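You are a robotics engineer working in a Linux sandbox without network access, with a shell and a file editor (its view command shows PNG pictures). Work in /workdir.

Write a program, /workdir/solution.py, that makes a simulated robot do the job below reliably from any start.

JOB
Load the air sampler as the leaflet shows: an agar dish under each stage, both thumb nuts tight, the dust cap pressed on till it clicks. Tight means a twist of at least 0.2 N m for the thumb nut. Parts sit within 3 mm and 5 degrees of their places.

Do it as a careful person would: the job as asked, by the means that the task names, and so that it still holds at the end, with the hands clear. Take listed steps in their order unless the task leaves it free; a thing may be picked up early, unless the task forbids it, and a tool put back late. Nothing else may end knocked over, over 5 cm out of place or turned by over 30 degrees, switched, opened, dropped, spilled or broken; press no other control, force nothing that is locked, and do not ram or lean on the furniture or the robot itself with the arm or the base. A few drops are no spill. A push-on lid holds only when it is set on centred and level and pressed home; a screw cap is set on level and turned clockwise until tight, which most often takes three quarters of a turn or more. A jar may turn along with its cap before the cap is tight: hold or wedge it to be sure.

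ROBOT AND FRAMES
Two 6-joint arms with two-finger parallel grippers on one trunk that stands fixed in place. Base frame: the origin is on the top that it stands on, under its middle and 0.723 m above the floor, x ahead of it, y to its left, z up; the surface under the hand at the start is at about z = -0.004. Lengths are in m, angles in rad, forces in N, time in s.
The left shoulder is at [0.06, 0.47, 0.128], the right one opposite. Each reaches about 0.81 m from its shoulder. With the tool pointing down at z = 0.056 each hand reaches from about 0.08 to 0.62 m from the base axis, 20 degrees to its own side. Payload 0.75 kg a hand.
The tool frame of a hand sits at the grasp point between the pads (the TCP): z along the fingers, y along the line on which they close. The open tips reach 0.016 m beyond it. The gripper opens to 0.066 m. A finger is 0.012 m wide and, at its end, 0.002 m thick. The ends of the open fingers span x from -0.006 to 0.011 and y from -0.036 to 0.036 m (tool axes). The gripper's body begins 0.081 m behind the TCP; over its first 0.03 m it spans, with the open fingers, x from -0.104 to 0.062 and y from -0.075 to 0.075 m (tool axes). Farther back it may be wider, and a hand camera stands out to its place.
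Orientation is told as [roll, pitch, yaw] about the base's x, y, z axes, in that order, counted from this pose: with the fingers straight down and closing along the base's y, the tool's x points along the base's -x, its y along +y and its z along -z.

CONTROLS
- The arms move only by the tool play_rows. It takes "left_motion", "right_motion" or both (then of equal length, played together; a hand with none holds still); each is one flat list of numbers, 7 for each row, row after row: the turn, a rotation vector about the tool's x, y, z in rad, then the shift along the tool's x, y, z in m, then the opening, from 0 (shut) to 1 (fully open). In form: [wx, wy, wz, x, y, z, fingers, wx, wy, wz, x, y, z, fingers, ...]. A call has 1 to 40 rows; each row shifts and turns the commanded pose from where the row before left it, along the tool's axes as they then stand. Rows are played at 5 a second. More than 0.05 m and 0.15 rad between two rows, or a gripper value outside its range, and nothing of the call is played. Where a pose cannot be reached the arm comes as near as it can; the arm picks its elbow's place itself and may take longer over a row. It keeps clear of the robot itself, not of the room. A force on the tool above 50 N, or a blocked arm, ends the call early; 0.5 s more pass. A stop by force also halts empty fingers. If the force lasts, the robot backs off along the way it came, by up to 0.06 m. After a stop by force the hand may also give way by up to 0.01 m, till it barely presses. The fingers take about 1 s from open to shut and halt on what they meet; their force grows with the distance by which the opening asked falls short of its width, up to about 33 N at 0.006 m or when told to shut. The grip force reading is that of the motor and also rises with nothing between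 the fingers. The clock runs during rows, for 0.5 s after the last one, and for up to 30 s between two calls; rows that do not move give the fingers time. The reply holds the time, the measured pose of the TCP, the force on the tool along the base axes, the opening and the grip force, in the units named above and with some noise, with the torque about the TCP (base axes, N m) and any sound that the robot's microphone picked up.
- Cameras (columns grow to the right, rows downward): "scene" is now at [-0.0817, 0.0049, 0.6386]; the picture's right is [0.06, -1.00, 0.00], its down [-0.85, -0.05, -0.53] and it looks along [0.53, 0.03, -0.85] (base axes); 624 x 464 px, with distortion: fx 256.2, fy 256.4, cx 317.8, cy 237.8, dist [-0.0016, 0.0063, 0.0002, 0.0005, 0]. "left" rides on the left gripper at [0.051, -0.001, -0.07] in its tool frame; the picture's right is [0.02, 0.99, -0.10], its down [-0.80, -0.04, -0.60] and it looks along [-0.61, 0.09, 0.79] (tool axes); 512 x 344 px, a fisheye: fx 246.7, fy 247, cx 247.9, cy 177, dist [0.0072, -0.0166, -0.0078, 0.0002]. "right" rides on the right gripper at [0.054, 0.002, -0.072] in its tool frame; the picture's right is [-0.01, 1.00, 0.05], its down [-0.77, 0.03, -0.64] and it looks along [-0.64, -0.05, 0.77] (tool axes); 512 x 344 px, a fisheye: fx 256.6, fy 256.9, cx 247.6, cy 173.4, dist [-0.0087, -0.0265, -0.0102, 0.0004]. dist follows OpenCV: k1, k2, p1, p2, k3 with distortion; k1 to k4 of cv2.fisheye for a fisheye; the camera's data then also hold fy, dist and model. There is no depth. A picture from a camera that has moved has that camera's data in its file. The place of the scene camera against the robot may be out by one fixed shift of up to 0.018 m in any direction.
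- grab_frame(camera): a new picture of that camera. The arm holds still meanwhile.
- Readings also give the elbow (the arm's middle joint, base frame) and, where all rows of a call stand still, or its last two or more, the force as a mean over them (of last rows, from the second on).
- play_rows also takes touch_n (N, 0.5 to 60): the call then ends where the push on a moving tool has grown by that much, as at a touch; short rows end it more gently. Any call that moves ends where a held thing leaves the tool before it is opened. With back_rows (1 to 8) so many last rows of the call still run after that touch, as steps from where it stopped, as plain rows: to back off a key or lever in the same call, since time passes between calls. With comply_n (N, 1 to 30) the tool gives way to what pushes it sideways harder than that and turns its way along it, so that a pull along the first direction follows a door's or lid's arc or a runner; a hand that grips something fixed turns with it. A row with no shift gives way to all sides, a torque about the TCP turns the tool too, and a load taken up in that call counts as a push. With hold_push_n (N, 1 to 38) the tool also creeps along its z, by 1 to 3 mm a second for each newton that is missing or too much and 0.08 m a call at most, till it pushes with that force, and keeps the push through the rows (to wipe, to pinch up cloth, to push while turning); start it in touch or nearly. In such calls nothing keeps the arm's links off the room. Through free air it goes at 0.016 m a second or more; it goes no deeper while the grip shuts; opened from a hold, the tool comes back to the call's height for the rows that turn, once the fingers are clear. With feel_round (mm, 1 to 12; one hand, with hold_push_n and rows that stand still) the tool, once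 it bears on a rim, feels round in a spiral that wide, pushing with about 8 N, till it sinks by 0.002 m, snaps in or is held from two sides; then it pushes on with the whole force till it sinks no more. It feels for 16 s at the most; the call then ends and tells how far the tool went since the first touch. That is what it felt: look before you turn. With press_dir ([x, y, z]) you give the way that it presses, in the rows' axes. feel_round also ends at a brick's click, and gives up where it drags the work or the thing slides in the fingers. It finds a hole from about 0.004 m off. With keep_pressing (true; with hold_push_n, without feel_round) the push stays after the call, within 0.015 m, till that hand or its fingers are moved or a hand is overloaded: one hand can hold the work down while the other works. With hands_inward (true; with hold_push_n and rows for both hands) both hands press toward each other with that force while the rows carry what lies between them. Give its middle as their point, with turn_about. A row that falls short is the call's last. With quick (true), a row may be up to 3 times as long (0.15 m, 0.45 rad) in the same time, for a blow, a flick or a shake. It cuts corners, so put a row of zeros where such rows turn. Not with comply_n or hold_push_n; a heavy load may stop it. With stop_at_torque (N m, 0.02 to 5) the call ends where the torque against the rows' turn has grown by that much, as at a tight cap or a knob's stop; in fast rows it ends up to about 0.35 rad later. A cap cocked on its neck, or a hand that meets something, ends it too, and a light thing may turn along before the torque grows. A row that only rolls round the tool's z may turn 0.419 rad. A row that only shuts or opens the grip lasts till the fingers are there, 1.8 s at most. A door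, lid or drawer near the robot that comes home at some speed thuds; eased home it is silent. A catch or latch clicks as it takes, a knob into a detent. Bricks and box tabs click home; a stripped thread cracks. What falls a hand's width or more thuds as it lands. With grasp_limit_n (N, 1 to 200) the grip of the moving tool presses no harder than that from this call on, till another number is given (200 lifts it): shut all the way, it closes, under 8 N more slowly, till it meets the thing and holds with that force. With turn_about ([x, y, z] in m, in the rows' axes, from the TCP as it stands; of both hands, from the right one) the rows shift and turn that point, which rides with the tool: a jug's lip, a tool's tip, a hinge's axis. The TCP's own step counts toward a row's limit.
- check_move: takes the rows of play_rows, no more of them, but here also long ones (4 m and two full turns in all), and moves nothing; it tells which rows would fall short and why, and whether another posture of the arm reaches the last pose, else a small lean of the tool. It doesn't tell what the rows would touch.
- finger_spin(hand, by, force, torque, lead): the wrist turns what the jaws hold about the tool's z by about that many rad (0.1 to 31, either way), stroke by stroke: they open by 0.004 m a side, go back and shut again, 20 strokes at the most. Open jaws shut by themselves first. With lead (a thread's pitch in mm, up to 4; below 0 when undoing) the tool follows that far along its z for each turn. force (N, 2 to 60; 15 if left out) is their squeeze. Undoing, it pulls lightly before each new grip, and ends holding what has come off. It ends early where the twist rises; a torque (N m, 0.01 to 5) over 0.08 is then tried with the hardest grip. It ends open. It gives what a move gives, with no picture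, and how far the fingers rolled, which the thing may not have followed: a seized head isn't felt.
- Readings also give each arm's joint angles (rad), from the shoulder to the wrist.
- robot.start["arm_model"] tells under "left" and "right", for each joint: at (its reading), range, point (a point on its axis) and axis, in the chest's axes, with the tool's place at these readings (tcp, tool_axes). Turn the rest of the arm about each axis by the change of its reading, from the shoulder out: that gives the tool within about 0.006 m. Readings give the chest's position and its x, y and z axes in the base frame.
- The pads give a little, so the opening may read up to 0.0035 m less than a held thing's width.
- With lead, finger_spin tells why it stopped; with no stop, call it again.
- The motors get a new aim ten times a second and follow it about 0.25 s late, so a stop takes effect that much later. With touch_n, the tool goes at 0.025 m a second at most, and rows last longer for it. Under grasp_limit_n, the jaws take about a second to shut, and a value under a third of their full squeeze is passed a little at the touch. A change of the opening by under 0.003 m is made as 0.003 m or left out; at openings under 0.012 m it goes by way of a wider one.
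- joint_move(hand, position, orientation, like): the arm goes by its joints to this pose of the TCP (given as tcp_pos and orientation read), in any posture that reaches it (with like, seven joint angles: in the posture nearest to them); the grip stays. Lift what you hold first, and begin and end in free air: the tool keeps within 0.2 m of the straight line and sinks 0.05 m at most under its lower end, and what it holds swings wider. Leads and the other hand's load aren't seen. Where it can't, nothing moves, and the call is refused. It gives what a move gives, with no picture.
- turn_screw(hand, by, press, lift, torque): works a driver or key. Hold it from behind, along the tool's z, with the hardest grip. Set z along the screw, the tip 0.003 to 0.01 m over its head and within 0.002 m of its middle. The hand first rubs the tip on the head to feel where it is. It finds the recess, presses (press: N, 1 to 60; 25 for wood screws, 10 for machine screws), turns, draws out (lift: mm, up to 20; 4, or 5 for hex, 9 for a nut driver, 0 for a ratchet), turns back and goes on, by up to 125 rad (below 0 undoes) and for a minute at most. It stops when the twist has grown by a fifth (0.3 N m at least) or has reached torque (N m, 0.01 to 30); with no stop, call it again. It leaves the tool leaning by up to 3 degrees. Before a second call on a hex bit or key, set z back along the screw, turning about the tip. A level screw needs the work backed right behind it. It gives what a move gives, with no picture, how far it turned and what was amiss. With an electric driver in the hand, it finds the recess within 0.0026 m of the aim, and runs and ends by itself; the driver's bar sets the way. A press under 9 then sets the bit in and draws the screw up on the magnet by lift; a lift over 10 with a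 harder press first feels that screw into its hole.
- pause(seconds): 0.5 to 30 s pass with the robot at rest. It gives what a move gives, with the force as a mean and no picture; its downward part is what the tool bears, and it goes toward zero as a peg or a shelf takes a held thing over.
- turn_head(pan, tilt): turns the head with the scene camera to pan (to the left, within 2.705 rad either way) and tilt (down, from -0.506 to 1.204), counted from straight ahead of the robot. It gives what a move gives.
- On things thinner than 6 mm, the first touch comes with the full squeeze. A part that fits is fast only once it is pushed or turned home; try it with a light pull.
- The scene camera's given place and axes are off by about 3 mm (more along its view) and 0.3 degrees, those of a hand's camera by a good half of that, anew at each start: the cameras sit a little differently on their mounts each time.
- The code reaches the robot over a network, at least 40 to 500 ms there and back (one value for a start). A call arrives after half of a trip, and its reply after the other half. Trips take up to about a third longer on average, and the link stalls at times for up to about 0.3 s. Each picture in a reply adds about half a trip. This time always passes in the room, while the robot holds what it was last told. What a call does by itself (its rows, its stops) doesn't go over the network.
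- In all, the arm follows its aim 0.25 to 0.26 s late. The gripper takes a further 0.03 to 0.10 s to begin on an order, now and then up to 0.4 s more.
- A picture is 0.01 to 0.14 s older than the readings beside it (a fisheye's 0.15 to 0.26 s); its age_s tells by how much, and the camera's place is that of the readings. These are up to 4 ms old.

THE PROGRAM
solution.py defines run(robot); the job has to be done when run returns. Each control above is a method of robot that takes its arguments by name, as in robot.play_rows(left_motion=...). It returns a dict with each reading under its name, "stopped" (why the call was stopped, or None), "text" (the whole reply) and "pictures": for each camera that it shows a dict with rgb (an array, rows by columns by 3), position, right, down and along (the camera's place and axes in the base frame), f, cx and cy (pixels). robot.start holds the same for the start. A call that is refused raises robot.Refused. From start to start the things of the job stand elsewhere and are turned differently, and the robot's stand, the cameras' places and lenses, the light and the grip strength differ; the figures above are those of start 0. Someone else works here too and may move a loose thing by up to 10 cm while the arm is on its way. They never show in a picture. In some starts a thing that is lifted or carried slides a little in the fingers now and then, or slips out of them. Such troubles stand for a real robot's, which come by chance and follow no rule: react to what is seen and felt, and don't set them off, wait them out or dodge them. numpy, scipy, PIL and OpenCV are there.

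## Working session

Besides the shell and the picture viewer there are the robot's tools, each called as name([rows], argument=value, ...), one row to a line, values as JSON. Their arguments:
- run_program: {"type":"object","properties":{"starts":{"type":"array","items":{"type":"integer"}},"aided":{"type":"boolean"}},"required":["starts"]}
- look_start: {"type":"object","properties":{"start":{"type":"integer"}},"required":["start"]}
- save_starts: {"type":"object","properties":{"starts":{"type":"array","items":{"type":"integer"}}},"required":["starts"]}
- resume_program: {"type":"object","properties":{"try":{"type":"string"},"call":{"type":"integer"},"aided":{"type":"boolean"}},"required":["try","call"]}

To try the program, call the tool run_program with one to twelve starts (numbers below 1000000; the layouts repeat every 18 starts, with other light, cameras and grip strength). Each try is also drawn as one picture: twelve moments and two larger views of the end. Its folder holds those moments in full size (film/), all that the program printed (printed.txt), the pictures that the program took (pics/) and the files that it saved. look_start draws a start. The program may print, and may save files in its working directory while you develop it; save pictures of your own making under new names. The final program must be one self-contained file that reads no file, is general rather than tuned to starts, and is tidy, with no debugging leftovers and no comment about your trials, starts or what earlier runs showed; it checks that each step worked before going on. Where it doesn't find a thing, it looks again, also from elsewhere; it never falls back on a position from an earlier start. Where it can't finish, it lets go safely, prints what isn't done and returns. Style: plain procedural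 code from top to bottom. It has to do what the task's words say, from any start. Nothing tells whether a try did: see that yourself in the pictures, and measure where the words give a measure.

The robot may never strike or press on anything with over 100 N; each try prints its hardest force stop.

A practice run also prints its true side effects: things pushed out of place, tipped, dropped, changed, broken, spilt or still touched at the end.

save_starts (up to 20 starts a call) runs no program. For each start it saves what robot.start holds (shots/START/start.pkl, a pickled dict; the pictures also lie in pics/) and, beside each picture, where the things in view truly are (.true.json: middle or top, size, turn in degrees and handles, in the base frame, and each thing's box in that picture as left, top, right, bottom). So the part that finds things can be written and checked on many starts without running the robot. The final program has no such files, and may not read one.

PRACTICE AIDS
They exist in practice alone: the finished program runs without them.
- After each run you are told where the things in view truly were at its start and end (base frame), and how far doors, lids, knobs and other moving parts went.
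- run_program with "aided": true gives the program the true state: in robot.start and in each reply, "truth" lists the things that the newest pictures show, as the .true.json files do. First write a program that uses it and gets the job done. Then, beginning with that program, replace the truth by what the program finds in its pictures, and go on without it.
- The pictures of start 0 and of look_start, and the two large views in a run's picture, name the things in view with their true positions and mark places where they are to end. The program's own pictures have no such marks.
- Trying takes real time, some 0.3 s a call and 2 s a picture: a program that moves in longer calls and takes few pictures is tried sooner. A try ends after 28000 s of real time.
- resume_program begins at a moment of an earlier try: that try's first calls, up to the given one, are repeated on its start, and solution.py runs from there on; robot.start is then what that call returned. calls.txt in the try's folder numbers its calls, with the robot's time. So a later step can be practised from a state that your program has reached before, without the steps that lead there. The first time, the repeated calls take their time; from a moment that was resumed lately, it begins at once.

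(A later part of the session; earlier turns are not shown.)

View /workdir/tmp/a.jpg

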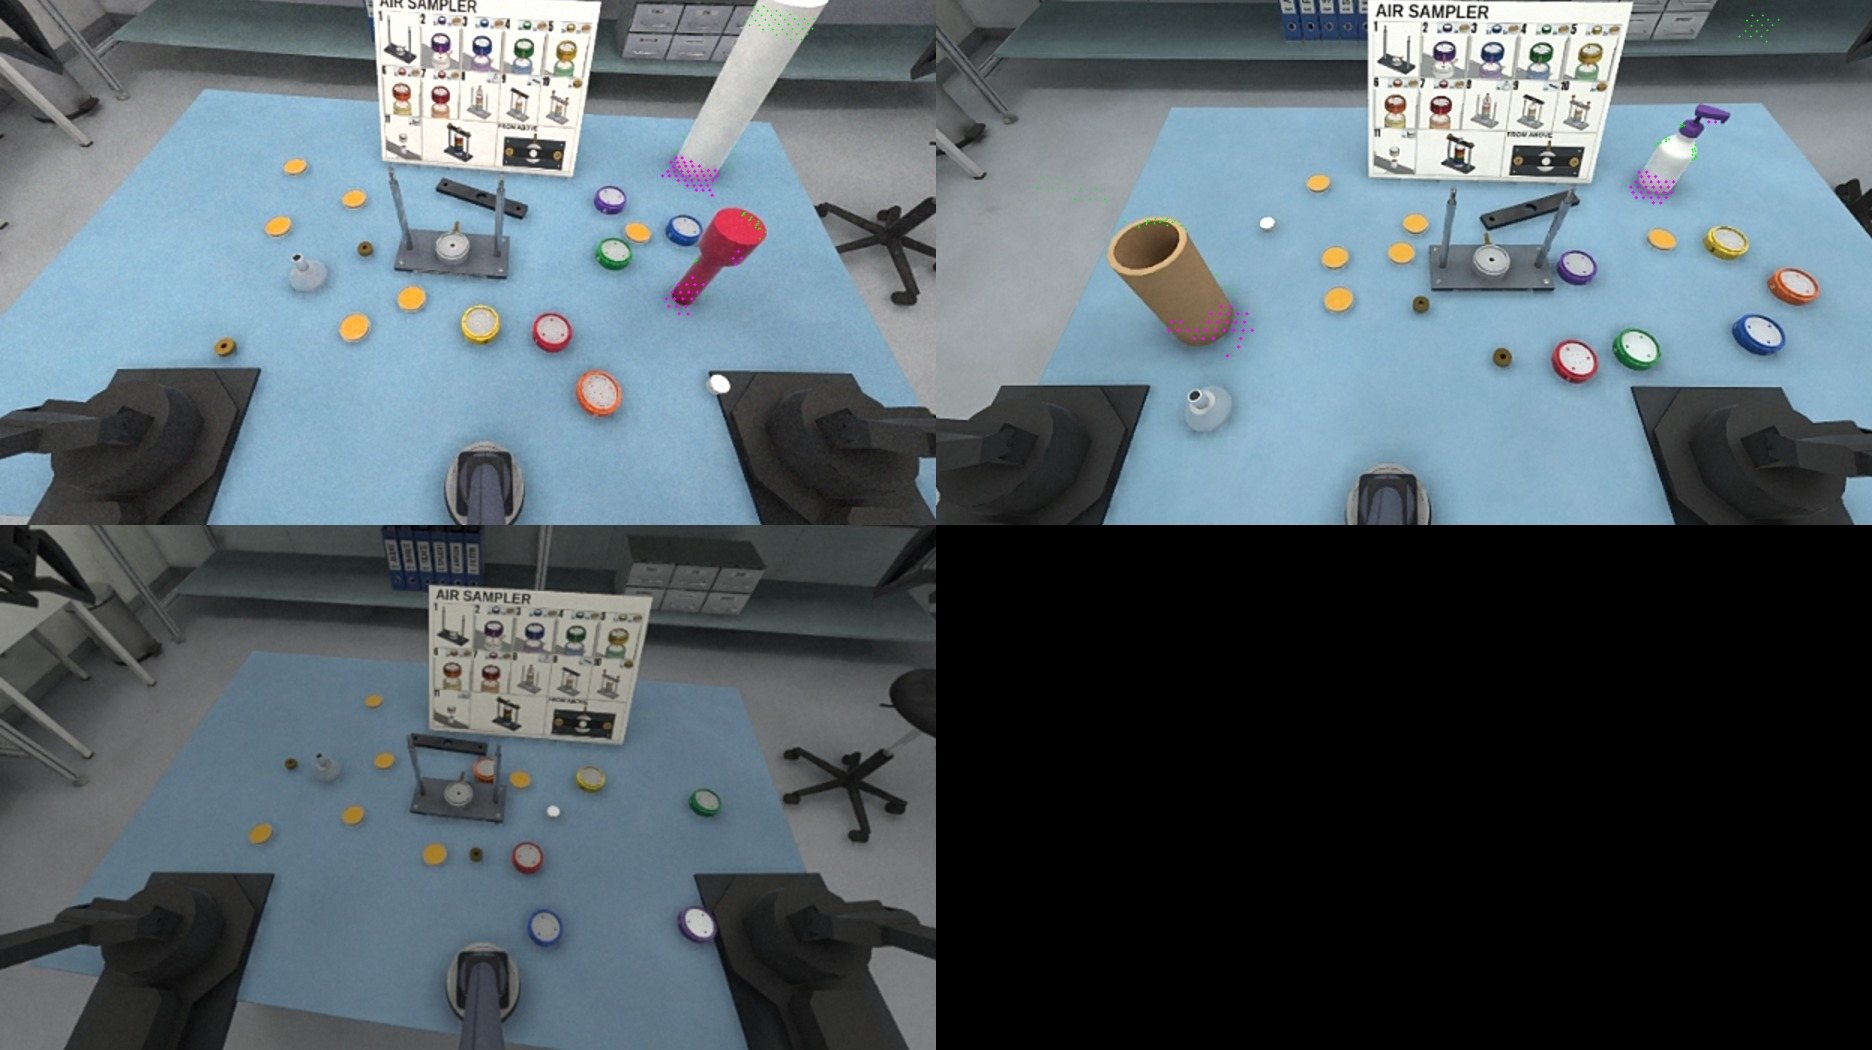

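```bash
cd /workdir && wc -l src/*.py dev/*.py && cat src/1_base.py
```

```text
   202 src/1_base.py
   152 src/2_filter.py
   336 src/3_vision.py
   172 src/4_find.py
   243 src/5_motion.py
   385 src/6_steps.py
    46 dev/a1.py
    40 dev/a2.py
    21 dev/a3.py
    15 dev/a4.py
    43 dev/base0.py
    67 dev/base1.py
    13 dev/brief.py
     6 dev/build.py
     7 dev/calls.py
    56 dev/cam.py
    30 dev/fake.py
    80 dev/fit0.py
    31 dev/g1.py
    17 dev/lg.py
    46 dev/off.py
    31 dev/shapefit.py
     6 dev/show.py
  1490 dev/sol.py
     4 dev/sub.py
    56 dev/tail.py
    11 dev/tr.py
  3606 total
"""Load the six-stage air sampler as its leaflet shows.

The parts are found with the head camera and then measured by fitting their outlines to the
pictures of the hand cameras. One Kalman filter holds the places of all things together with the
errors of the arms and cameras, so every picture also calibrates the arm that took it.
"""
from collections import namedtuple
from itertools import product
from types import SimpleNamespace

import cv2
import numpy as np
from numpy.linalg import inv, norm, solve
from scipy.spatial.transform import Rotation

MM = 0.001
UP = np.array([0.0, 0.0, 1.0])

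# ---------------------------------------------------------------------------------------------
# What the things look like. Sizes are in mm, before the width and height factors of the day.
# ---------------------------------------------------------------------------------------------

# Ranges of hue (degrees), saturation and brightness, on scales where the table has 0.3 and 1.
PAINTS = {
    "table": (192, 218, 0.22, 0.36, 0.72, 1.12),
    "purple": (246, 282, 0.33, 0.8, 0.45, 1.0),
    "blue": (208, 232, 0.5, 0.95, 0.5, 1.1),
    "green": (125, 168, 0.35, 0.9, 0.4, 0.95),
    "yellow": (40, 66, 0.3, 0.95, 0.6, 1.35),
    "orange": (-14, 32, 0.3, 0.95, 0.5, 1.3),
    "red": (-20, 30, 0.3, 0.95, 0.45, 1.2),
    "agar": (27, 57, 0.4, 1.0, 0.92, 1.55),
    "brass": (36, 64, 0.35, 0.9, 0.25, 1.1),
    "sieve": (-45, 415, 0.0, 0.14, 0.85, 1.45),
    "white": (-45, 415, 0.0, 0.1, 1.07, 1.7),
    "alloy": (-45, 415, 0.0, 0.13, 0.78, 1.3),
    "steel": (150, 260, 0.03, 0.2, 0.78, 1.0),
    "rod": (180, 235, 0.1, 0.32, 0.55, 0.8),
    "grey": (-20, 440, 0.0, 0.22, 0.5, 0.68),
    "black": (-20, 440, 0.0, 0.25, 0.12, 0.45),
    "hole": (-45, 415, 0.0, 0.1, 0.1, 0.5),
    "clear": (10, 30, 0.1, 0.3, 0.8, 1.2),
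}
PAINT = {name: number for number, name in enumerate(PAINTS)}
STAGES = ["purple", "blue", "green", "yellow", "orange", "red"]

# A round solid has the radius a at its foot and b at its top; a square one has the half sides
# a (along x) and b (along y). Bores are given as (y, radius).
Solid = namedtuple("Solid", "paint foot top a b bores y square", defaults=((), 0.0, False))

POST_Y = 80.0
PLATE_TOP = 11.0
HUB_TOP = 30.0
STAGE_STEP = 19.0
COLLAR = 4.8
POST_TOP = 177.5
STUD_TOP = 206.0
HOSE_BARB = np.array([[36, 0, 28], [46, 0, 26], [56, 0, 26]])
SHAPES = {
    "sampler": [Solid("grey", 0, PLATE_TOP, 45, 100, square=True),
                Solid("alloy", PLATE_TOP, HUB_TOP, 30, 30),
                Solid("alloy", HUB_TOP, HUB_TOP + COLLAR, 26.8, 26.8, [(0, 24.5)]),
                Solid("hole", HUB_TOP, HUB_TOP + 0.1, 3.5, 3.5)]
               + [Solid("rod", PLATE_TOP, POST_TOP, 6, 6, y=y) for y in (-POST_Y, POST_Y)]
               + [Solid("rod", POST_TOP, STUD_TOP - 1.5, 3.8, 3.8, y=y) for y in (-POST_Y, POST_Y)],
    "dish": [Solid("clear", 0, 13, 23.5, 23.5, [(0, 22)]), Solid("agar", 6.7, 6.8, 22, 22)],
    "cone": [Solid("steel", 0, 11, 30, 30), Solid("steel", 11, 35.3, 30, 14.5),
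             Solid("steel", 35.3, 63, 9, 9), Solid("hole", 63, 63.1, 6.2, 6.2)],
    "bar": [Solid("black", 0, 12, 15.7, 95, [(-POST_Y, 4.6), (0, 10.5), (POST_Y, 4.6)], square=True)],
    "nut": [Solid("brass", 4, 14, 12.8, 12.8), Solid("brass", 0, 4, 8.5, 8.5),
            Solid("hole", 14, 14.1, 4, 4)],
    "cap": [Solid("white", 0, 15.5, 12.3, 12.3)],
}
SHAPES.update({paint: [Solid(paint, 0, STAGE_STEP, 30, 30),
                       Solid(paint, STAGE_STEP, STAGE_STEP + COLLAR, 26.8, 26.8, [(0, 24.5)]),
                       Solid("sieve", STAGE_STEP, STAGE_STEP + 0.1, 25, 25)] for paint in STAGES})

# The outline of a finger as its camera sees it, and further corners that close its body:
# tool x, distance outward from the pad, tool z.
FINGER_OUTLINE = np.array([[-20.4, 5.3, -35.1], [-1.3, -0.1, 16.7], [8.6, 0.3, 17.8], [16.6, 20.7, -25.3]])
FINGER_ROOT = np.array([[19.5, 28, -41], [32, 75, -38], [32, 150, -100], [-40, 40, -110], [-42, 11, -94]])
FULL_OPENING = 0.066

world = SimpleNamespace()


class Setback(Exception):
    """A step did not work out and has to be tried anew."""


# ---------------------------------------------------------------------------------------------
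# Poses (4 x 4 matrices) and the arms' kinematics
# ---------------------------------------------------------------------------------------------

UPPER_ARM = np.array([0.06, 0.0, 0.3])
FOREARM = 0.3
HAND = 0.1997
JOINT_LOW = np.array([-3.0, -1.75, 0.36, -3.0, 0.15, -3.05])
JOINT_HIGH = np.array([3.0, 1.2, 3.05, 3.0, 2.17, 3.05])
FINGERS_DOWN = np.diag([-1.0, 1.0, -1.0])


def about(axis, angle):
    """Rotation matrices about the x, y or z axis (0, 1, 2)."""
    i, j = (axis + 1) % 3, (axis + 2) % 3
    turn = np.zeros(np.shape(angle) + (3, 3))
    turn[..., axis, axis] = 1
    turn[..., i, i] = turn[..., j, j] = np.cos(angle)
    turn[..., j, i] = np.sin(angle)
    turn[..., i, j] = -np.sin(angle)
    return turn


def pose(place=(0, 0, 0), turn=np.eye(3)):
    result = np.zeros(np.shape(turn)[:-2] + (4, 4))
    result[..., :3, :3], result[..., :3, 3], result[..., 3, 3] = turn, place, 1
    return result


def from_vector(vector):
    """The pose of a shift and a rotation vector."""
    return pose(vector[:3], cv2.Rodrigues(np.array(vector[3:6], float))[0])


def difference(to, since):
    """Shift and rotation vector from one pose to another, along the axes they are given in."""
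    turn = Rotation.from_matrix(to[:3, :3] @ since[:3, :3].T).as_rotvec()
    return np.concatenate([to[:3, 3] - since[:3, 3], turn])


def displaced(start, vector):
    """The pose whose difference from start is the vector."""
    return pose(start[:3, 3] + vector[:3], from_vector(vector)[:3, :3] @ start[:3, :3])


def carry(frame, points):
    return np.asarray(points) @ np.swapaxes(frame[..., :3, :3], -1, -2) + frame[..., None, :3, 3]


def raised(start, height):
    return pose(UP * height) @ start


def unit(vectors):
    return vectors / (norm(vectors, axis=-1, keepdims=True) + 1e-12)


def heading(vector):
    return np.arctan2(vector[1], vector[0])


def lean(frame):
    """The angle between a frame's z axis and the plumb line."""
    return np.arccos(np.minimum(abs(frame[..., 2, 2]), 1))


def links(arm, joints):
    """Elbow, wrist and tool pose for one or many sets of joint angles."""
    q = np.moveaxis(np.asarray(joints), -1, 0)
    upper = about(2, arm.side * q[0]) @ about(1, q[1])
    fore = upper @ about(1, q[2])
    turn = fore @ about(2, arm.side * q[3]) @ about(1, q[4]) @ about(2, arm.side * q[5])
    elbow = arm.shoulder + upper @ UPPER_ARM
    wrist = elbow + FOREARM * fore[..., 2]
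    return elbow, wrist, pose(wrist + HAND * turn[..., 2], turn)


def forward(arm, joints):
    return links(arm, joints)[2]


def inverse(arm, tool):
    """The joint angles for a tool pose; a pose too far off gives a stretched elbow."""
    wrist = tool[:3, 3] - HAND * tool[:3, 2] - arm.shoulder
    upper, crook = norm(UPPER_ARM), np.arctan2(UPPER_ARM[0], UPPER_ARM[2])
    bend = np.arccos(np.clip((wrist @ wrist - upper ** 2 - FOREARM ** 2) / (2 * upper * FOREARM), -1, 1))
    slope = (np.arctan2(norm(wrist[:2]), wrist[2])
             - np.arctan2(FOREARM * np.sin(bend), upper + FOREARM * np.cos(bend)))
    rest = (about(2, heading(wrist)) @ about(1, slope + bend)).T @ tool[:3, :3]
    return np.array([arm.side * heading(wrist), slope - crook, bend + crook,
                     arm.side * heading(rest[:, 2]), np.arccos(np.clip(rest[2, 2], -1, 1)),
                     arm.side * np.arctan2(rest[2, 1], -rest[2, 0])])


def slack(joints):
    """How far the joints are from their limits; below zero they are beyond them."""
    return np.minimum(joints - JOINT_LOW, JOINT_HIGH - joints).min()


def weight_torques(arm, joints):
    """Roughly what the arm's own weight puts on each joint, in N m."""
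    elbow, wrist, tool = links(arm, joints)
    on_wrist = 0.81 * tool[:3, 2] - 0.16 * tool[:3, 0]
    on_elbow = on_wrist + 15.8 * (wrist - elbow)
    on_shoulder = on_elbow + 26.8 * (elbow - arm.shoulder)
    hinge = about(2, arm.side * joints[0])[:, 1]
    wrist_hinge = tool[:3, :3] @ about(2, -arm.side * joints[5])[:, 1]
    axes = np.array([UP, hinge, hinge, arm.side * unit(wrist - elbow), wrist_hinge, UP])
    levers = np.array([UP, on_shoulder, on_elbow, on_wrist, on_wrist, UP])
    return levers[:, 0] * axes[:, 1] - levers[:, 1] * axes[:, 0]
```

```bash
cd /workdir && cat src/2_filter.py src/3_vision.py
```

```text
# ---------------------------------------------------------------------------------------------
# The estimate: one state vector (world.state) with its covariance (world.doubt)
# ---------------------------------------------------------------------------------------------

def unknowns(spread):
    """Add unknowns with these standard deviations to the state and return their indices."""
    index = len(world.state) + np.arange(len(spread))
    world.state = np.pad(world.state, (0, len(spread)))
    world.doubt = np.pad(world.doubt, (0, len(spread)))
    loosen(index, spread)
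    return index


def loosen(index, spread):
    world.doubt[index, index] += np.square(spread)


def spread_of(across, height, tilt, spin):
    return np.array([across, across, height, tilt, tilt, spin])


def new_thing(kind):
    return SimpleNamespace(kind=kind, base=None, seat=None, turn=np.eye(3), index=unknowns(np.zeros(6)))


def put(thing, base, local, spread):
    """Start a thing's estimate anew: at a local pose on the table, on the sampler or in a hand."""
    thing.base, thing.turn = base, local[:3, :3].copy()
    world.state[thing.index] = np.concatenate([local[:3, 3], np.zeros(3)])
    world.doubt[thing.index, :] = world.doubt[:, thing.index] = 0
    loosen(thing.index, spread)


def scale():
    """Metres per nominal mm along a thing's x, y and z."""
    return MM * np.exp(world.state[world.size][[0, 0, 1]])


def table_height():
    return world.state[world.table[0]]


def true_tool(arm, joints=None):
    """Where the tool truly is when the motors read these angles."""
    joints = arm.joints if joints is None else joints
    state = world.state
    bent = joints + state[arm.offsets] + state[arm.sag] * weight_torques(arm, joints)
    return pose(state[arm.footing]) @ forward(arm, bent) @ from_vector(state[arm.wobble])


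def joints_for(arm, tool):
    """What the motors read when the tool truly has this pose."""
    joints = wanted = inverse(arm, pose(-world.state[arm.footing]) @ tool
                              @ inv(from_vector(world.state[arm.wobble])))
    for _ in range(3):
        joints = wanted - world.state[arm.offsets] - world.state[arm.sag] * weight_torques(arm, joints)
    return joints


def where(thing):
    vector = world.state[thing.index]
    local = displaced(pose(turn=thing.turn), vector)
    if thing.base == "table":
        return raised(local, table_height())
    if thing.base == "sampler":
        return where(world.sampler) @ pose(vector[:3] * scale() / MM, local[:3, :3])
    return true_tool(world.arms[thing.base]) @ local


def camera_pose(view):
    if view.camera == "scene":
        return (pose(world.state[world.head_shift]) @ view.given
                @ from_vector(world.state[world.head_mount]))
    arm = world.arms[view.camera]
    return true_tool(arm, view.joints) @ arm.bracket @ from_vector(world.state[arm.mount])


def let_wobble(arm):
    """The part of an arm's error that its model lacks is forgotten as the arm moves on."""
    kept = np.exp(-norm(arm.joints - arm.last_seen_at) / 0.8 - 0.01)
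    world.state[arm.wobble] *= kept
    world.doubt[arm.wobble, :] *= kept
    world.doubt[:, arm.wobble] *= kept
    loosen(arm.wobble, np.sqrt(1 - kept ** 2) * spread_of(0.8 * MM, 0.8 * MM, 0.003, 0.003))
    arm.last_seen_at = arm.joints


def expectation(view, thing):
    """A thing's pose before the camera, and how that pose and its size depend on the state."""
    camera, place = camera_pose(view), where(thing)
    seen = inv(camera) @ place
    slopes = np.zeros((8, len(world.state)))
    slopes[[6, 7], world.size] = thing.kind != "fingers", thing.kind in ("sampler", "cone")
    of_camera = world.errors[view.camera]
    of_thing = np.concatenate([thing.index, world.errors[thing.base]])
    for i in np.union1d(of_camera, of_thing):
        world.state[i] += 1e-6
        moved = (inv(camera_pose(view) if i in of_camera else camera)
                 @ (where(thing) if i in of_thing else place))
        world.state[i] -= 1e-6
        turn = moved[:3, :3] @ seen[:3, :3].T
        slopes[:6, i] = np.concatenate([(moved - seen)[:3, 3], turn[[2, 0, 1], [1, 2, 0]]]) / 1e-6
    return seen, slopes


def believe(match):
    """The Kalman step for a fitted outline."""
    cross = world.doubt @ match.slopes.T
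    weight = inv(np.eye(8) + match.information @ (match.slopes @ cross + match.floor))
    world.state += cross @ weight @ match.pull
    gain = weight @ match.information
    world.doubt -= cross @ (gain + gain.T) @ cross.T / 2


def set_up(robot):
    start = robot.start
    vars(world).clear()
    world.robot, world.state, world.doubt = robot, np.zeros(0), np.zeros((0, 0))
    world.random = np.random.default_rng(0)
    world.table, world.size = unknowns([0.008]), unknowns([0.07, 0.07])
    world.head_shift = unknowns([0.008] * 3)
    world.head_mount = unknowns(spread_of(0.002, 0.004, 0.005, 0.005))
    world.sampler = new_thing("sampler")
    world.parts = [new_thing(kind) for kind in ["dish"] * 6 + STAGES + ["bar", "cap", "nut", "nut", "cone"]]
    world.fingers = new_thing("fingers")
    world.clutter, world.mistakes = [], []
    world.errors = {"scene": np.concatenate([world.head_shift, world.head_mount]), "table": world.table,
                    "sampler": np.concatenate([world.table, world.size, world.sampler.index])}
    world.arms = {}
    for name, side in (("left", -1), ("right", 1)):
        arm = SimpleNamespace(
            name=name, side=side, shoulder=np.array([0.06, -0.47 * side, 0.128]), grip=1.0, way=np.zeros(6),
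            offsets=unknowns([0.012, 0.015, 0.02, 0.035, 0.035, 0.035]),
            sag=unknowns([1e-5, 0.002, 0.004, 0.008, 0.008, 1e-5]), footing=unknowns([0.003] * 3),
            wobble=unknowns(spread_of(0.8 * MM, 0.8 * MM, 0.003, 0.003)),
            mount=unknowns(spread_of(MM, 2.2 * MM, 0.002, 0.0025)))
        world.arms[name] = arm
        world.errors[name] = np.arange(arm.offsets[0], arm.mount[-1] + 1)
    take_readings(start)
    for arm in world.arms.values():
        arm.bracket = inv(forward(arm, arm.joints)) @ given_pose(start["pictures"][arm.name])
        arm.last_seen_at = arm.aim = arm.joints


def take_readings(reply):
    for name, arm in world.arms.items():
        turn = Rotation.from_euler("xyz", reply[name + "_orientation"]).as_matrix() @ FINGERS_DOWN
        arm.joints = inverse(arm, pose(reply[name + "_tcp_pos"], turn))
        arm.opening, arm.force = reply[name + "_opening"], reply[name + "_contact_force"]
    return reply


# ---------------------------------------------------------------------------------------------
# Pictures: cameras, ray casting and the fit of a thing's outline
# ---------------------------------------------------------------------------------------------

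# From RGB to brightness (given less weight, for the shading) and two colour differences.
OPPONENT = np.array([[0.3, 0.3, 0.3], [0.707, -0.707, 0.0], [0.408, 0.408, -0.816]], np.float32)


def given_pose(picture):
    left, _, right = np.linalg.svd(np.array([picture["right"], picture["down"], picture["along"]]).T)
    return pose(picture["position"], left @ right)


def distort(lens, flat):
    """Apply the lens to ideal picture coordinates (for a fisheye, angles off its axis)."""
    k = lens["dist"]
    r2 = np.minimum((flat ** 2).sum(-1, keepdims=True), 2.0 if lens["model"] == "fisheye" else 4.0)
    if lens["model"] == "fisheye":
        return flat * (1 + r2 * (k[0] + r2 * (k[1] + r2 * (k[2] + r2 * k[3]))))
    skew = np.array([k[3], k[2]])
    return flat * (1 + r2 * (k[0] + r2 * (k[1] + r2 * k[4])) + 2 * flat @ skew[:, None]) + r2 * skew


def project(view, points):
    """Pixels of points that are given in the camera's frame."""
    flat = points[..., :2] / np.maximum(points[..., 2:], 1e-3)
    if view.lens["model"] == "fisheye":
        off_axis = norm(points[..., :2], axis=-1, keepdims=True)
        flat = unit(points[..., :2]) * np.arctan2(off_axis, points[..., 2:])
    return distort(view.lens, flat) * view.focal + view.centre


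def rays(view, pixels):
    flat = wanted = (pixels - view.centre) / view.focal
    for _ in range(10):
        flat = flat + wanted - distort(view.lens, flat)
    if view.lens["model"] == "fisheye":
        angle = norm(flat, axis=-1, keepdims=True)
        return np.concatenate([unit(flat) * np.sin(angle), np.cos(angle)], -1)
    return unit(np.concatenate([flat, np.ones_like(flat[..., :1])], -1))


def sample(image, pixels):
    return cv2.remap(image, pixels.astype(np.float32), None, cv2.INTER_LINEAR)


def finger_points(corners, side, opening):
    return (corners * MM + [0, opening / 2, 0]) * [1, side, 1]


def make_view(camera, picture):
    rgb = np.asarray(picture["rgb"], np.float32)
    view = SimpleNamespace(camera=camera, lens=picture, given=given_pose(picture), colours=rgb @ OPPONENT.T,
                           focal=np.array([picture["f"], picture["fy"]]),
                           centre=np.array([picture["cx"], picture["cy"]]), levels={})
    hue, saturation, value = cv2.split(cv2.cvtColor(cv2.GaussianBlur(rgb, (0, 0), 0.6), cv2.COLOR_RGB2HSV))
    bluish = (abs(hue - 205) < 22) & (value > 90) & (saturation * value > 22) & (saturation < 0.58)
    table = [np.median(plane[bluish]) for plane in (hue, saturation, value)] if bluish.sum() > 500 else [205, 0.3, 180]
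    view.hsv = np.dstack([np.interp(hue, [0, 160, table[0], 235, 360], [0, 160, 205, 235, 360]),
                          np.interp(saturation, [0, table[1], 0.65, 1], [0, 0.3, 0.65, 1]),
                          value / table[2]]).astype(np.float32)
    tints = np.reshape(list(PAINTS.values()), (1, -1, 3, 2)).mean(-1) * [1, 1, table[2]]
    view.tints = cv2.cvtColor(np.float32(np.where(tints < 0, tints + 360, tints)), cv2.COLOR_HSV2RGB)[0] @ OPPONENT.T
    view.frame = np.zeros(rgb.shape[:2], np.float32)
    cv2.fillConvexPoly(view.frame, cv2.convexHull(cv2.findNonZero(np.uint8(value > 30))), 1)
    view.frame = cv2.erode(view.frame, np.ones((9, 9)), borderValue=0)
    view.free = view.frame.copy()
    if camera != "scene":
        arm = world.arms[camera]
        view.joints = arm.joints = inverse(arm, view.given @ inv(arm.bracket))
        corners = np.vstack([FINGER_OUTLINE, FINGER_ROOT, FINGER_OUTLINE[:1]])
        rim = np.linspace(corners[:-1], corners[1:], 8, axis=1).reshape(-1, 3)
        for side in (-1, 1):
            points = carry(inv(camera_pose(view)) @ true_tool(arm), finger_points(rim, side, arm.opening))
            pixels = np.int32(project(view, points).round())
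            cv2.fillPoly(view.free, [pixels], 0)
            cv2.polylines(view.free, [pixels], True, 0, 9)
    for arm in world.arms.values():
        let_wobble(arm)
    loosen(world.size, [0.0004, 0.0008])
    return view


def likeness(view, paint):
    """How well each pixel goes with a paint, from 0 to 1."""
    if paint == "hole":
        return np.clip(cv2.morphologyEx(view.hsv[..., 2], cv2.MORPH_BLACKHAT, np.ones((15, 15))) / 0.3, 0, 1)
    low, high = np.reshape(PAINTS[paint], (3, 2)).T
    off = view.hsv - (low + high) / 2
    off[..., 0] = (off[..., 0] + 180) % 360 - 180
    beyond = (abs(off) - (high - low) / 2) / [5, 0.08, 0.1]
    return np.clip(1 - beyond, 0, 1).prod(-1).astype(np.float32)


def through_round(eye, ways, radius, flare=0.0):
    """Where rays enter and leave an endless upright cylinder or cone (radius at the eye's height)."""
    growth = flare * ways[:, 2]
    a = (ways[:, :2] ** 2).sum(1) - growth ** 2 + 1e-12
    b = ways[:, :2] @ eye[:2] - radius * growth
    square = b * b - a * (eye[:2] @ eye[:2] - radius ** 2)
    root = np.sqrt(np.maximum(square, 0))
    enter = np.where((a < 0) & (growth < 0), -np.inf, (-b - root) / a)
    leave = np.where((a < 0) & (growth > 0), np.inf, (-b + root) / a)
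    return np.where(square > 0, enter, np.inf), leave


def first_hit(solid, eye, ways):
    eye = eye - [0, solid.y, 0]
    corners = np.array([[-solid.a, -solid.b, solid.foot], [solid.a, solid.b, solid.top]])
    near, far = np.sort((corners[:, None] - eye) / (ways + 1e-12), axis=0)
    if solid.square:
        enter, leave = near.max(1), far.min(1)
    else:
        flare = (solid.b - solid.a) / (solid.top - solid.foot)
        enter, leave = through_round(eye, ways, solid.a + flare * (eye[2] - solid.foot), flare)
        enter, leave = np.maximum(enter, near[:, 2]), np.minimum(leave, far[:, 2])
    for y, radius in solid.bores:
        into, out = through_round(eye - [0, y, 0], ways, radius)
        enter = np.where((into < enter) & (enter < out), out, enter)
    return np.where((enter > 0) & (enter < leave), enter, np.inf)


def known_things():
    return [thing for thing in [world.sampler] + world.parts if thing.base]


def cast(view, pixels, things):
    """The distance and the paint that these things would show at the pixels."""
    camera = camera_pose(view)
    ways = rays(view, pixels.reshape(-1, 2)) @ camera[:3, :3].T
    depth, paint = np.full(len(ways), np.inf), np.full(len(ways), PAINT["table"])
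    for thing in things:
        place = where(thing)
        eye, local = (camera[:3, 3] - place[:3, 3]) @ place[:3, :3] / scale(), ways @ place[:3, :3] / scale()
        extent = max(np.hypot(abs(s.y) + np.hypot(s.a, s.b), s.top) for s in SHAPES[thing.kind])
        if eye @ eye - ((unit(local) @ eye) ** 2).max(initial=0) < extent ** 2:
            for solid in SHAPES[thing.kind]:
                hit = first_hit(solid, eye, local)
                paint[hit < depth] = PAINT[solid.paint]
                depth = np.minimum(depth, hit)
    return depth.reshape(pixels.shape[:-1]), paint.reshape(pixels.shape[:-1])


def line_edge(start, end, spacing):
    """An edge is given as rows of a point and the edge's direction there."""
    count = int(np.clip(norm(end - start) / spacing, 0, 24))
    points = start + np.outer((np.arange(count) + 0.5) / max(count, 1), end - start)
    return np.hstack([points, np.tile(unit(end - start), (count, 1))])


def circle_edge(y, z, radius, spacing):
    count = int(np.clip(2 * np.pi * radius / spacing, 10, 90))
    turns = about(2, np.arange(count) * 2 * np.pi / count)
    return np.hstack([radius * turns[:, :, 0] + [0, y, z], turns[:, :, 1]])


def solid_edges(solid, eye, spacing):
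    levels = [(solid.top, solid.b), (solid.foot, solid.a)][:2 if solid.top - solid.foot > 1 else 1]
    edges = [circle_edge(solid.y + y, z, radius, spacing) for y, radius in solid.bores for z, _ in levels]
    if solid.square:
        corners = np.array([[1, 1, 0], [1, -1, 0], [-1, -1, 0], [-1, 1, 0]]) * [solid.a, solid.b, 0.0]
        for corner, following in zip(corners, np.roll(corners, 1, axis=0)):
            edges += [line_edge(corner + UP * z, following + UP * z, spacing) for z, _ in levels]
            edges.append(line_edge(corner + UP * solid.foot, corner + UP * solid.top, spacing))
        return edges
    edges += [circle_edge(solid.y, z, radius, spacing) for z, radius in levels]
    eye = eye - [0, solid.y, 0]
    at_eye = solid.a + (solid.b - solid.a) * (eye[2] - solid.foot) / (solid.top - solid.foot)
    if abs(at_eye) < norm(eye[:2]):
        for side in (-1, 1):
            out = about(2, heading(eye) + side * np.arccos(at_eye / norm(eye[:2])))[:, 0]
            edges.append(line_edge(out * solid.a + [0, solid.y, solid.foot],
                                   out * solid.b + [0, solid.y, solid.top], spacing))
    return edges


def normals_of(view, seen, edges):
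    pixels = project(view, carry(seen, edges[:, :3]))
    along = unit(project(view, carry(seen, edges[:, :3] + 1e-5 * unit(edges[:, 3:]))) - pixels)
    return pixels, along[:, ::-1] * [1, -1]


def outline(view, thing, seen):
    """The thing's edges that are in sight and part two paints, and the colour step across each."""
    if thing.kind == "fingers":
        edges = []
        for side in (-1, 1):
            corners = finger_points(FINGER_OUTLINE, side, world.arms[view.camera].opening)[::side]
            edges += [line_edge(a, b, 1.2 * MM) for a, b in zip(corners[:-1], corners[1:])]
        edges = np.vstack(edges)
        edges = edges[sample(view.frame, normals_of(view, seen, edges)[0][None])[0] > 0.99]
        return edges, np.tile([60.0, 0, 0], (len(edges), 1))
    eye = inv(seen)[:3, 3] / scale()
    edges = []
    for solid in SHAPES[thing.kind]:
        edges += solid_edges(solid, eye, 3 * norm(eye - [0, solid.y, solid.top]) / view.focal[0])
    edges = np.vstack(edges) * np.tile(scale(), 2)
    pixels, normals = normals_of(view, seen, edges)
    depth, paint = cast(view, pixels + np.multiply.outer([0, -0.5, 0.5], normals), known_things())
    shown = ((depth[0] > norm(carry(seen, edges[:, :3]), axis=1) - MM) & (paint[1] != paint[2])
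             & (sample(view.free, pixels[None])[0] > 0.99))
    if thing.kind == "dish":
        shown &= (paint[1:] == PAINT["agar"]).any(0)
    return edges[shown], (view.tints[paint[2]] - view.tints[paint[1]])[shown]


def likely_shifts(view, pixels, normals, steps, doubt):
    """Scores and shifts in the picture, within the doubt, at which the outline meets most edges."""
    reach = int(np.clip(3.5 * np.sqrt(np.linalg.eigvalsh(doubt)[-1]), 2, 60))
    stride = 1 + reach // 25
    axis = np.arange(-reach, reach + 1, stride)
    shifts = np.stack(np.meshgrid(axis, axis), -1)
    score = np.zeros(shifts.shape[:2], np.float32)
    some = slice(None, None, 1 + len(pixels) // 120)
    for pixel, normal, step in zip(pixels[some], normals[some], steps[some]):
        across = (0.5 + stride) * normal
        rise = sample(view.colours, pixel + across + shifts) - sample(view.colours, pixel - across + shifts)
        score += np.clip(rise @ unit(step) / (0.5 * norm(step) + 5), -0.3, 1) / len(pixels[some])
    score -= 0.01 * (shifts @ inv(doubt + np.eye(2)) * shifts).sum(-1)
    peaks = (score >= cv2.dilate(score, np.ones((5, 5)))) & (score >= score.max() - 0.15)
    return zip(score[peaks], shifts[peaks])


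def first_guesses(view, seen, edges, steps, prior):
    """Where to begin the fit: a search over shifts and over the most doubtful change of shape."""
    pixels, normals = normals_of(view, seen, edges)
    slopes = pixel_slopes(view, seen, edges)
    drift, across = slopes.mean(0), (slopes * normals[..., None]).sum(1)
    doubt = drift @ prior @ drift.T
    by_shift = prior @ drift.T @ inv(doubt + 0.3 * np.eye(2))
    coupled = across @ (prior - by_shift @ drift @ prior)
    spreads = np.sqrt(abs((coupled * across).sum(1)))
    count = int(min(spreads.max() / 1.8, 5))
    guesses = []
    for multiple in np.arange(-count, count + 1) * 2.5 / (count + 0.5):
        change = multiple * coupled[spreads.argmax()] / spreads.max()
        for score, shift in likely_shifts(view, pixels + slopes @ change, normals, steps, doubt):
            guesses.append((score - 0.003 * multiple ** 2, change + by_shift @ shift))
    guesses.sort(key=lambda guess: -guess[0])
    return [change for score, change in guesses[:3] if score > guesses[0][0] - 0.15]


def nearest_edges(view, pixels, normals, steps, reach):
    """For each outline point, the distance along its normal to a like edge, and its clearness."""
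    offsets = np.arange(-reach - 1.5, reach + 1.6, 0.5)
    line = pixels[:, None] + offsets[:, None] * normals[:, None]
    along = normals[:, None, ::-1] * [1, -1]
    profile = sum(sample(view.colours, line + k * along) for k in (-1, 0, 1)) / 3
    profile = (profile * unit(steps)[:, None]).sum(-1)
    rise = (profile[:, 4:] + profile[:, 3:-1] - profile[:, 1:-3] - profile[:, :-4]) / 3
    offsets, before, here, after = offsets[3:-3], rise[:, :-2], rise[:, 1:-1], rise[:, 2:]
    peaks = np.maximum(here, 0) * (here >= before) * (here > after)
    best = np.arange(len(pixels)), (peaks * np.exp(-(offsets / reach) ** 2)).argmax(1)
    fine = (after - before)[best] / np.maximum((2 * here - before - after)[best], 1e-6) / 4
    clearness = np.clip((peaks[best] - 1.5) / (0.08 * norm(steps, axis=1) + 1.5), 0, 1)
    return offsets[best[1]] + np.clip(fine, -0.5, 0.5), clearness


def pixel_slopes(view, seen, edges):
    """How the edges' pixels move with the thing's shift, turn, width and height."""
    points = carry(seen, edges[:, :3])
    moves = [np.tile(axis, (len(edges), 1)) for axis in np.eye(3)]
    moves += [np.cross(axis, points - seen[:3, 3]) for axis in np.eye(3)]
    moves += [edges[:, :3] * grown @ seen[:3, :3].T for grown in ([1, 1, 0], [0, 0, 1])]
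    return np.moveaxis(project(view, points + 1e-6 * np.array(moves)) - project(view, points), 0, -1) / 1e-6


def refine(view, seen, edges, steps, prior, change):
    """Pull the outline onto the picture's edges by robust least squares."""
    firmness = inv(prior)
    for reach in (6, 4, 3, 2, 2):
        now, grown = displaced(seen, change), edges * np.exp(change[[6, 6, 7, 6, 6, 7]])
        pixels, normals = normals_of(view, now, grown)
        slopes = (pixel_slopes(view, now, grown) * normals[..., None]).sum(1)
        offsets, clearness = nearest_edges(view, pixels, normals, steps, reach)
        step = np.zeros(8)
        for tolerance in np.geomspace(reach, 0.4 * reach, 5):
            weights = clearness / (1 + ((offsets - slopes @ step) / tolerance) ** 2) ** 2
            information = slopes.T @ (slopes * weights[:, None]) * min(3, 150 / len(edges))
            pull = slopes.T @ (weights * offsets) * min(3, 150 / len(edges))
            step = solve(information + firmness, pull - firmness @ change)
        change = change + step
    quality = np.mean(clearness * (abs(offsets - slopes @ step) < 1))
    return SimpleNamespace(change=change, prior=prior, information=information, quality=quality,
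                           pull=(information + firmness) @ change,
                           surprise=np.sqrt(change @ firmness @ change), pixels=pixels)


def fit(view, thing):
    """Fit a thing's outline near its expected place; None if too little of it is in sight."""
    seen = inv(camera_pose(view)) @ where(thing)
    edges, steps = outline(view, thing, seen)
    if len(edges) < 10:
        return None
    seen, slopes = expectation(view, thing)
    pixels = project(view, carry(seen, edges[:, :3]))
    middle = carry(seen, edges[:, :3]).mean(0)
    blur = 0.2 / norm(pixels.std(0)) + 5 / norm(pixels.std(0)) ** 2
    floor = np.diag(np.square([0.001 * norm(middle)] * 3 + [min(2 * blur, 0.1)] * 3 + [min(blur, 0.12), min(3 * blur, 0.15)]))
    floor *= 0.01 if thing.kind == "fingers" else 1
    prior = floor + slopes @ world.doubt @ slopes.T
    matches = []
    for change in first_guesses(view, seen, edges, steps, prior):
        match = refine(view, seen, edges, steps, prior, change)
        if abs(match.pixels - pixels).max() > 2.5:
            anew = outline_after(view, thing, slopes, match)
            match = refine(view, seen, *anew, prior, match.change) if len(anew[0]) >= 10 else match
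        match.slopes, match.floor = slopes, floor
        matches.append(match)
    return max(matches, key=lambda match: match.quality - 0.005 * match.surprise ** 2)


def outline_after(view, thing, slopes, match):
    """The outline as it would be if the match were believed, at the present size."""
    state, size = world.state, scale()
    world.state = state + world.doubt @ slopes.T @ solve(match.prior, match.change)
    edges, steps = outline(view, thing, inv(camera_pose(view)) @ where(thing))
    if thing.kind != "fingers":
        edges = edges * np.tile(size / scale(), 2)
    world.state = state
    return edges, steps


def convincing(match, kind):
    least = {"cone": 0.3, "sampler": 0.45}.get(kind, 0.6)
    return bool(match and match.quality > least and match.surprise < 5.5)


def measure(view, thing):
    """Update the estimate from a thing's outline: True if seen, False if missing, None if hidden."""
    match = fit(view, thing)
    if convincing(match, thing.kind):
        believe(match)
    return match and convincing(match, thing.kind)
```

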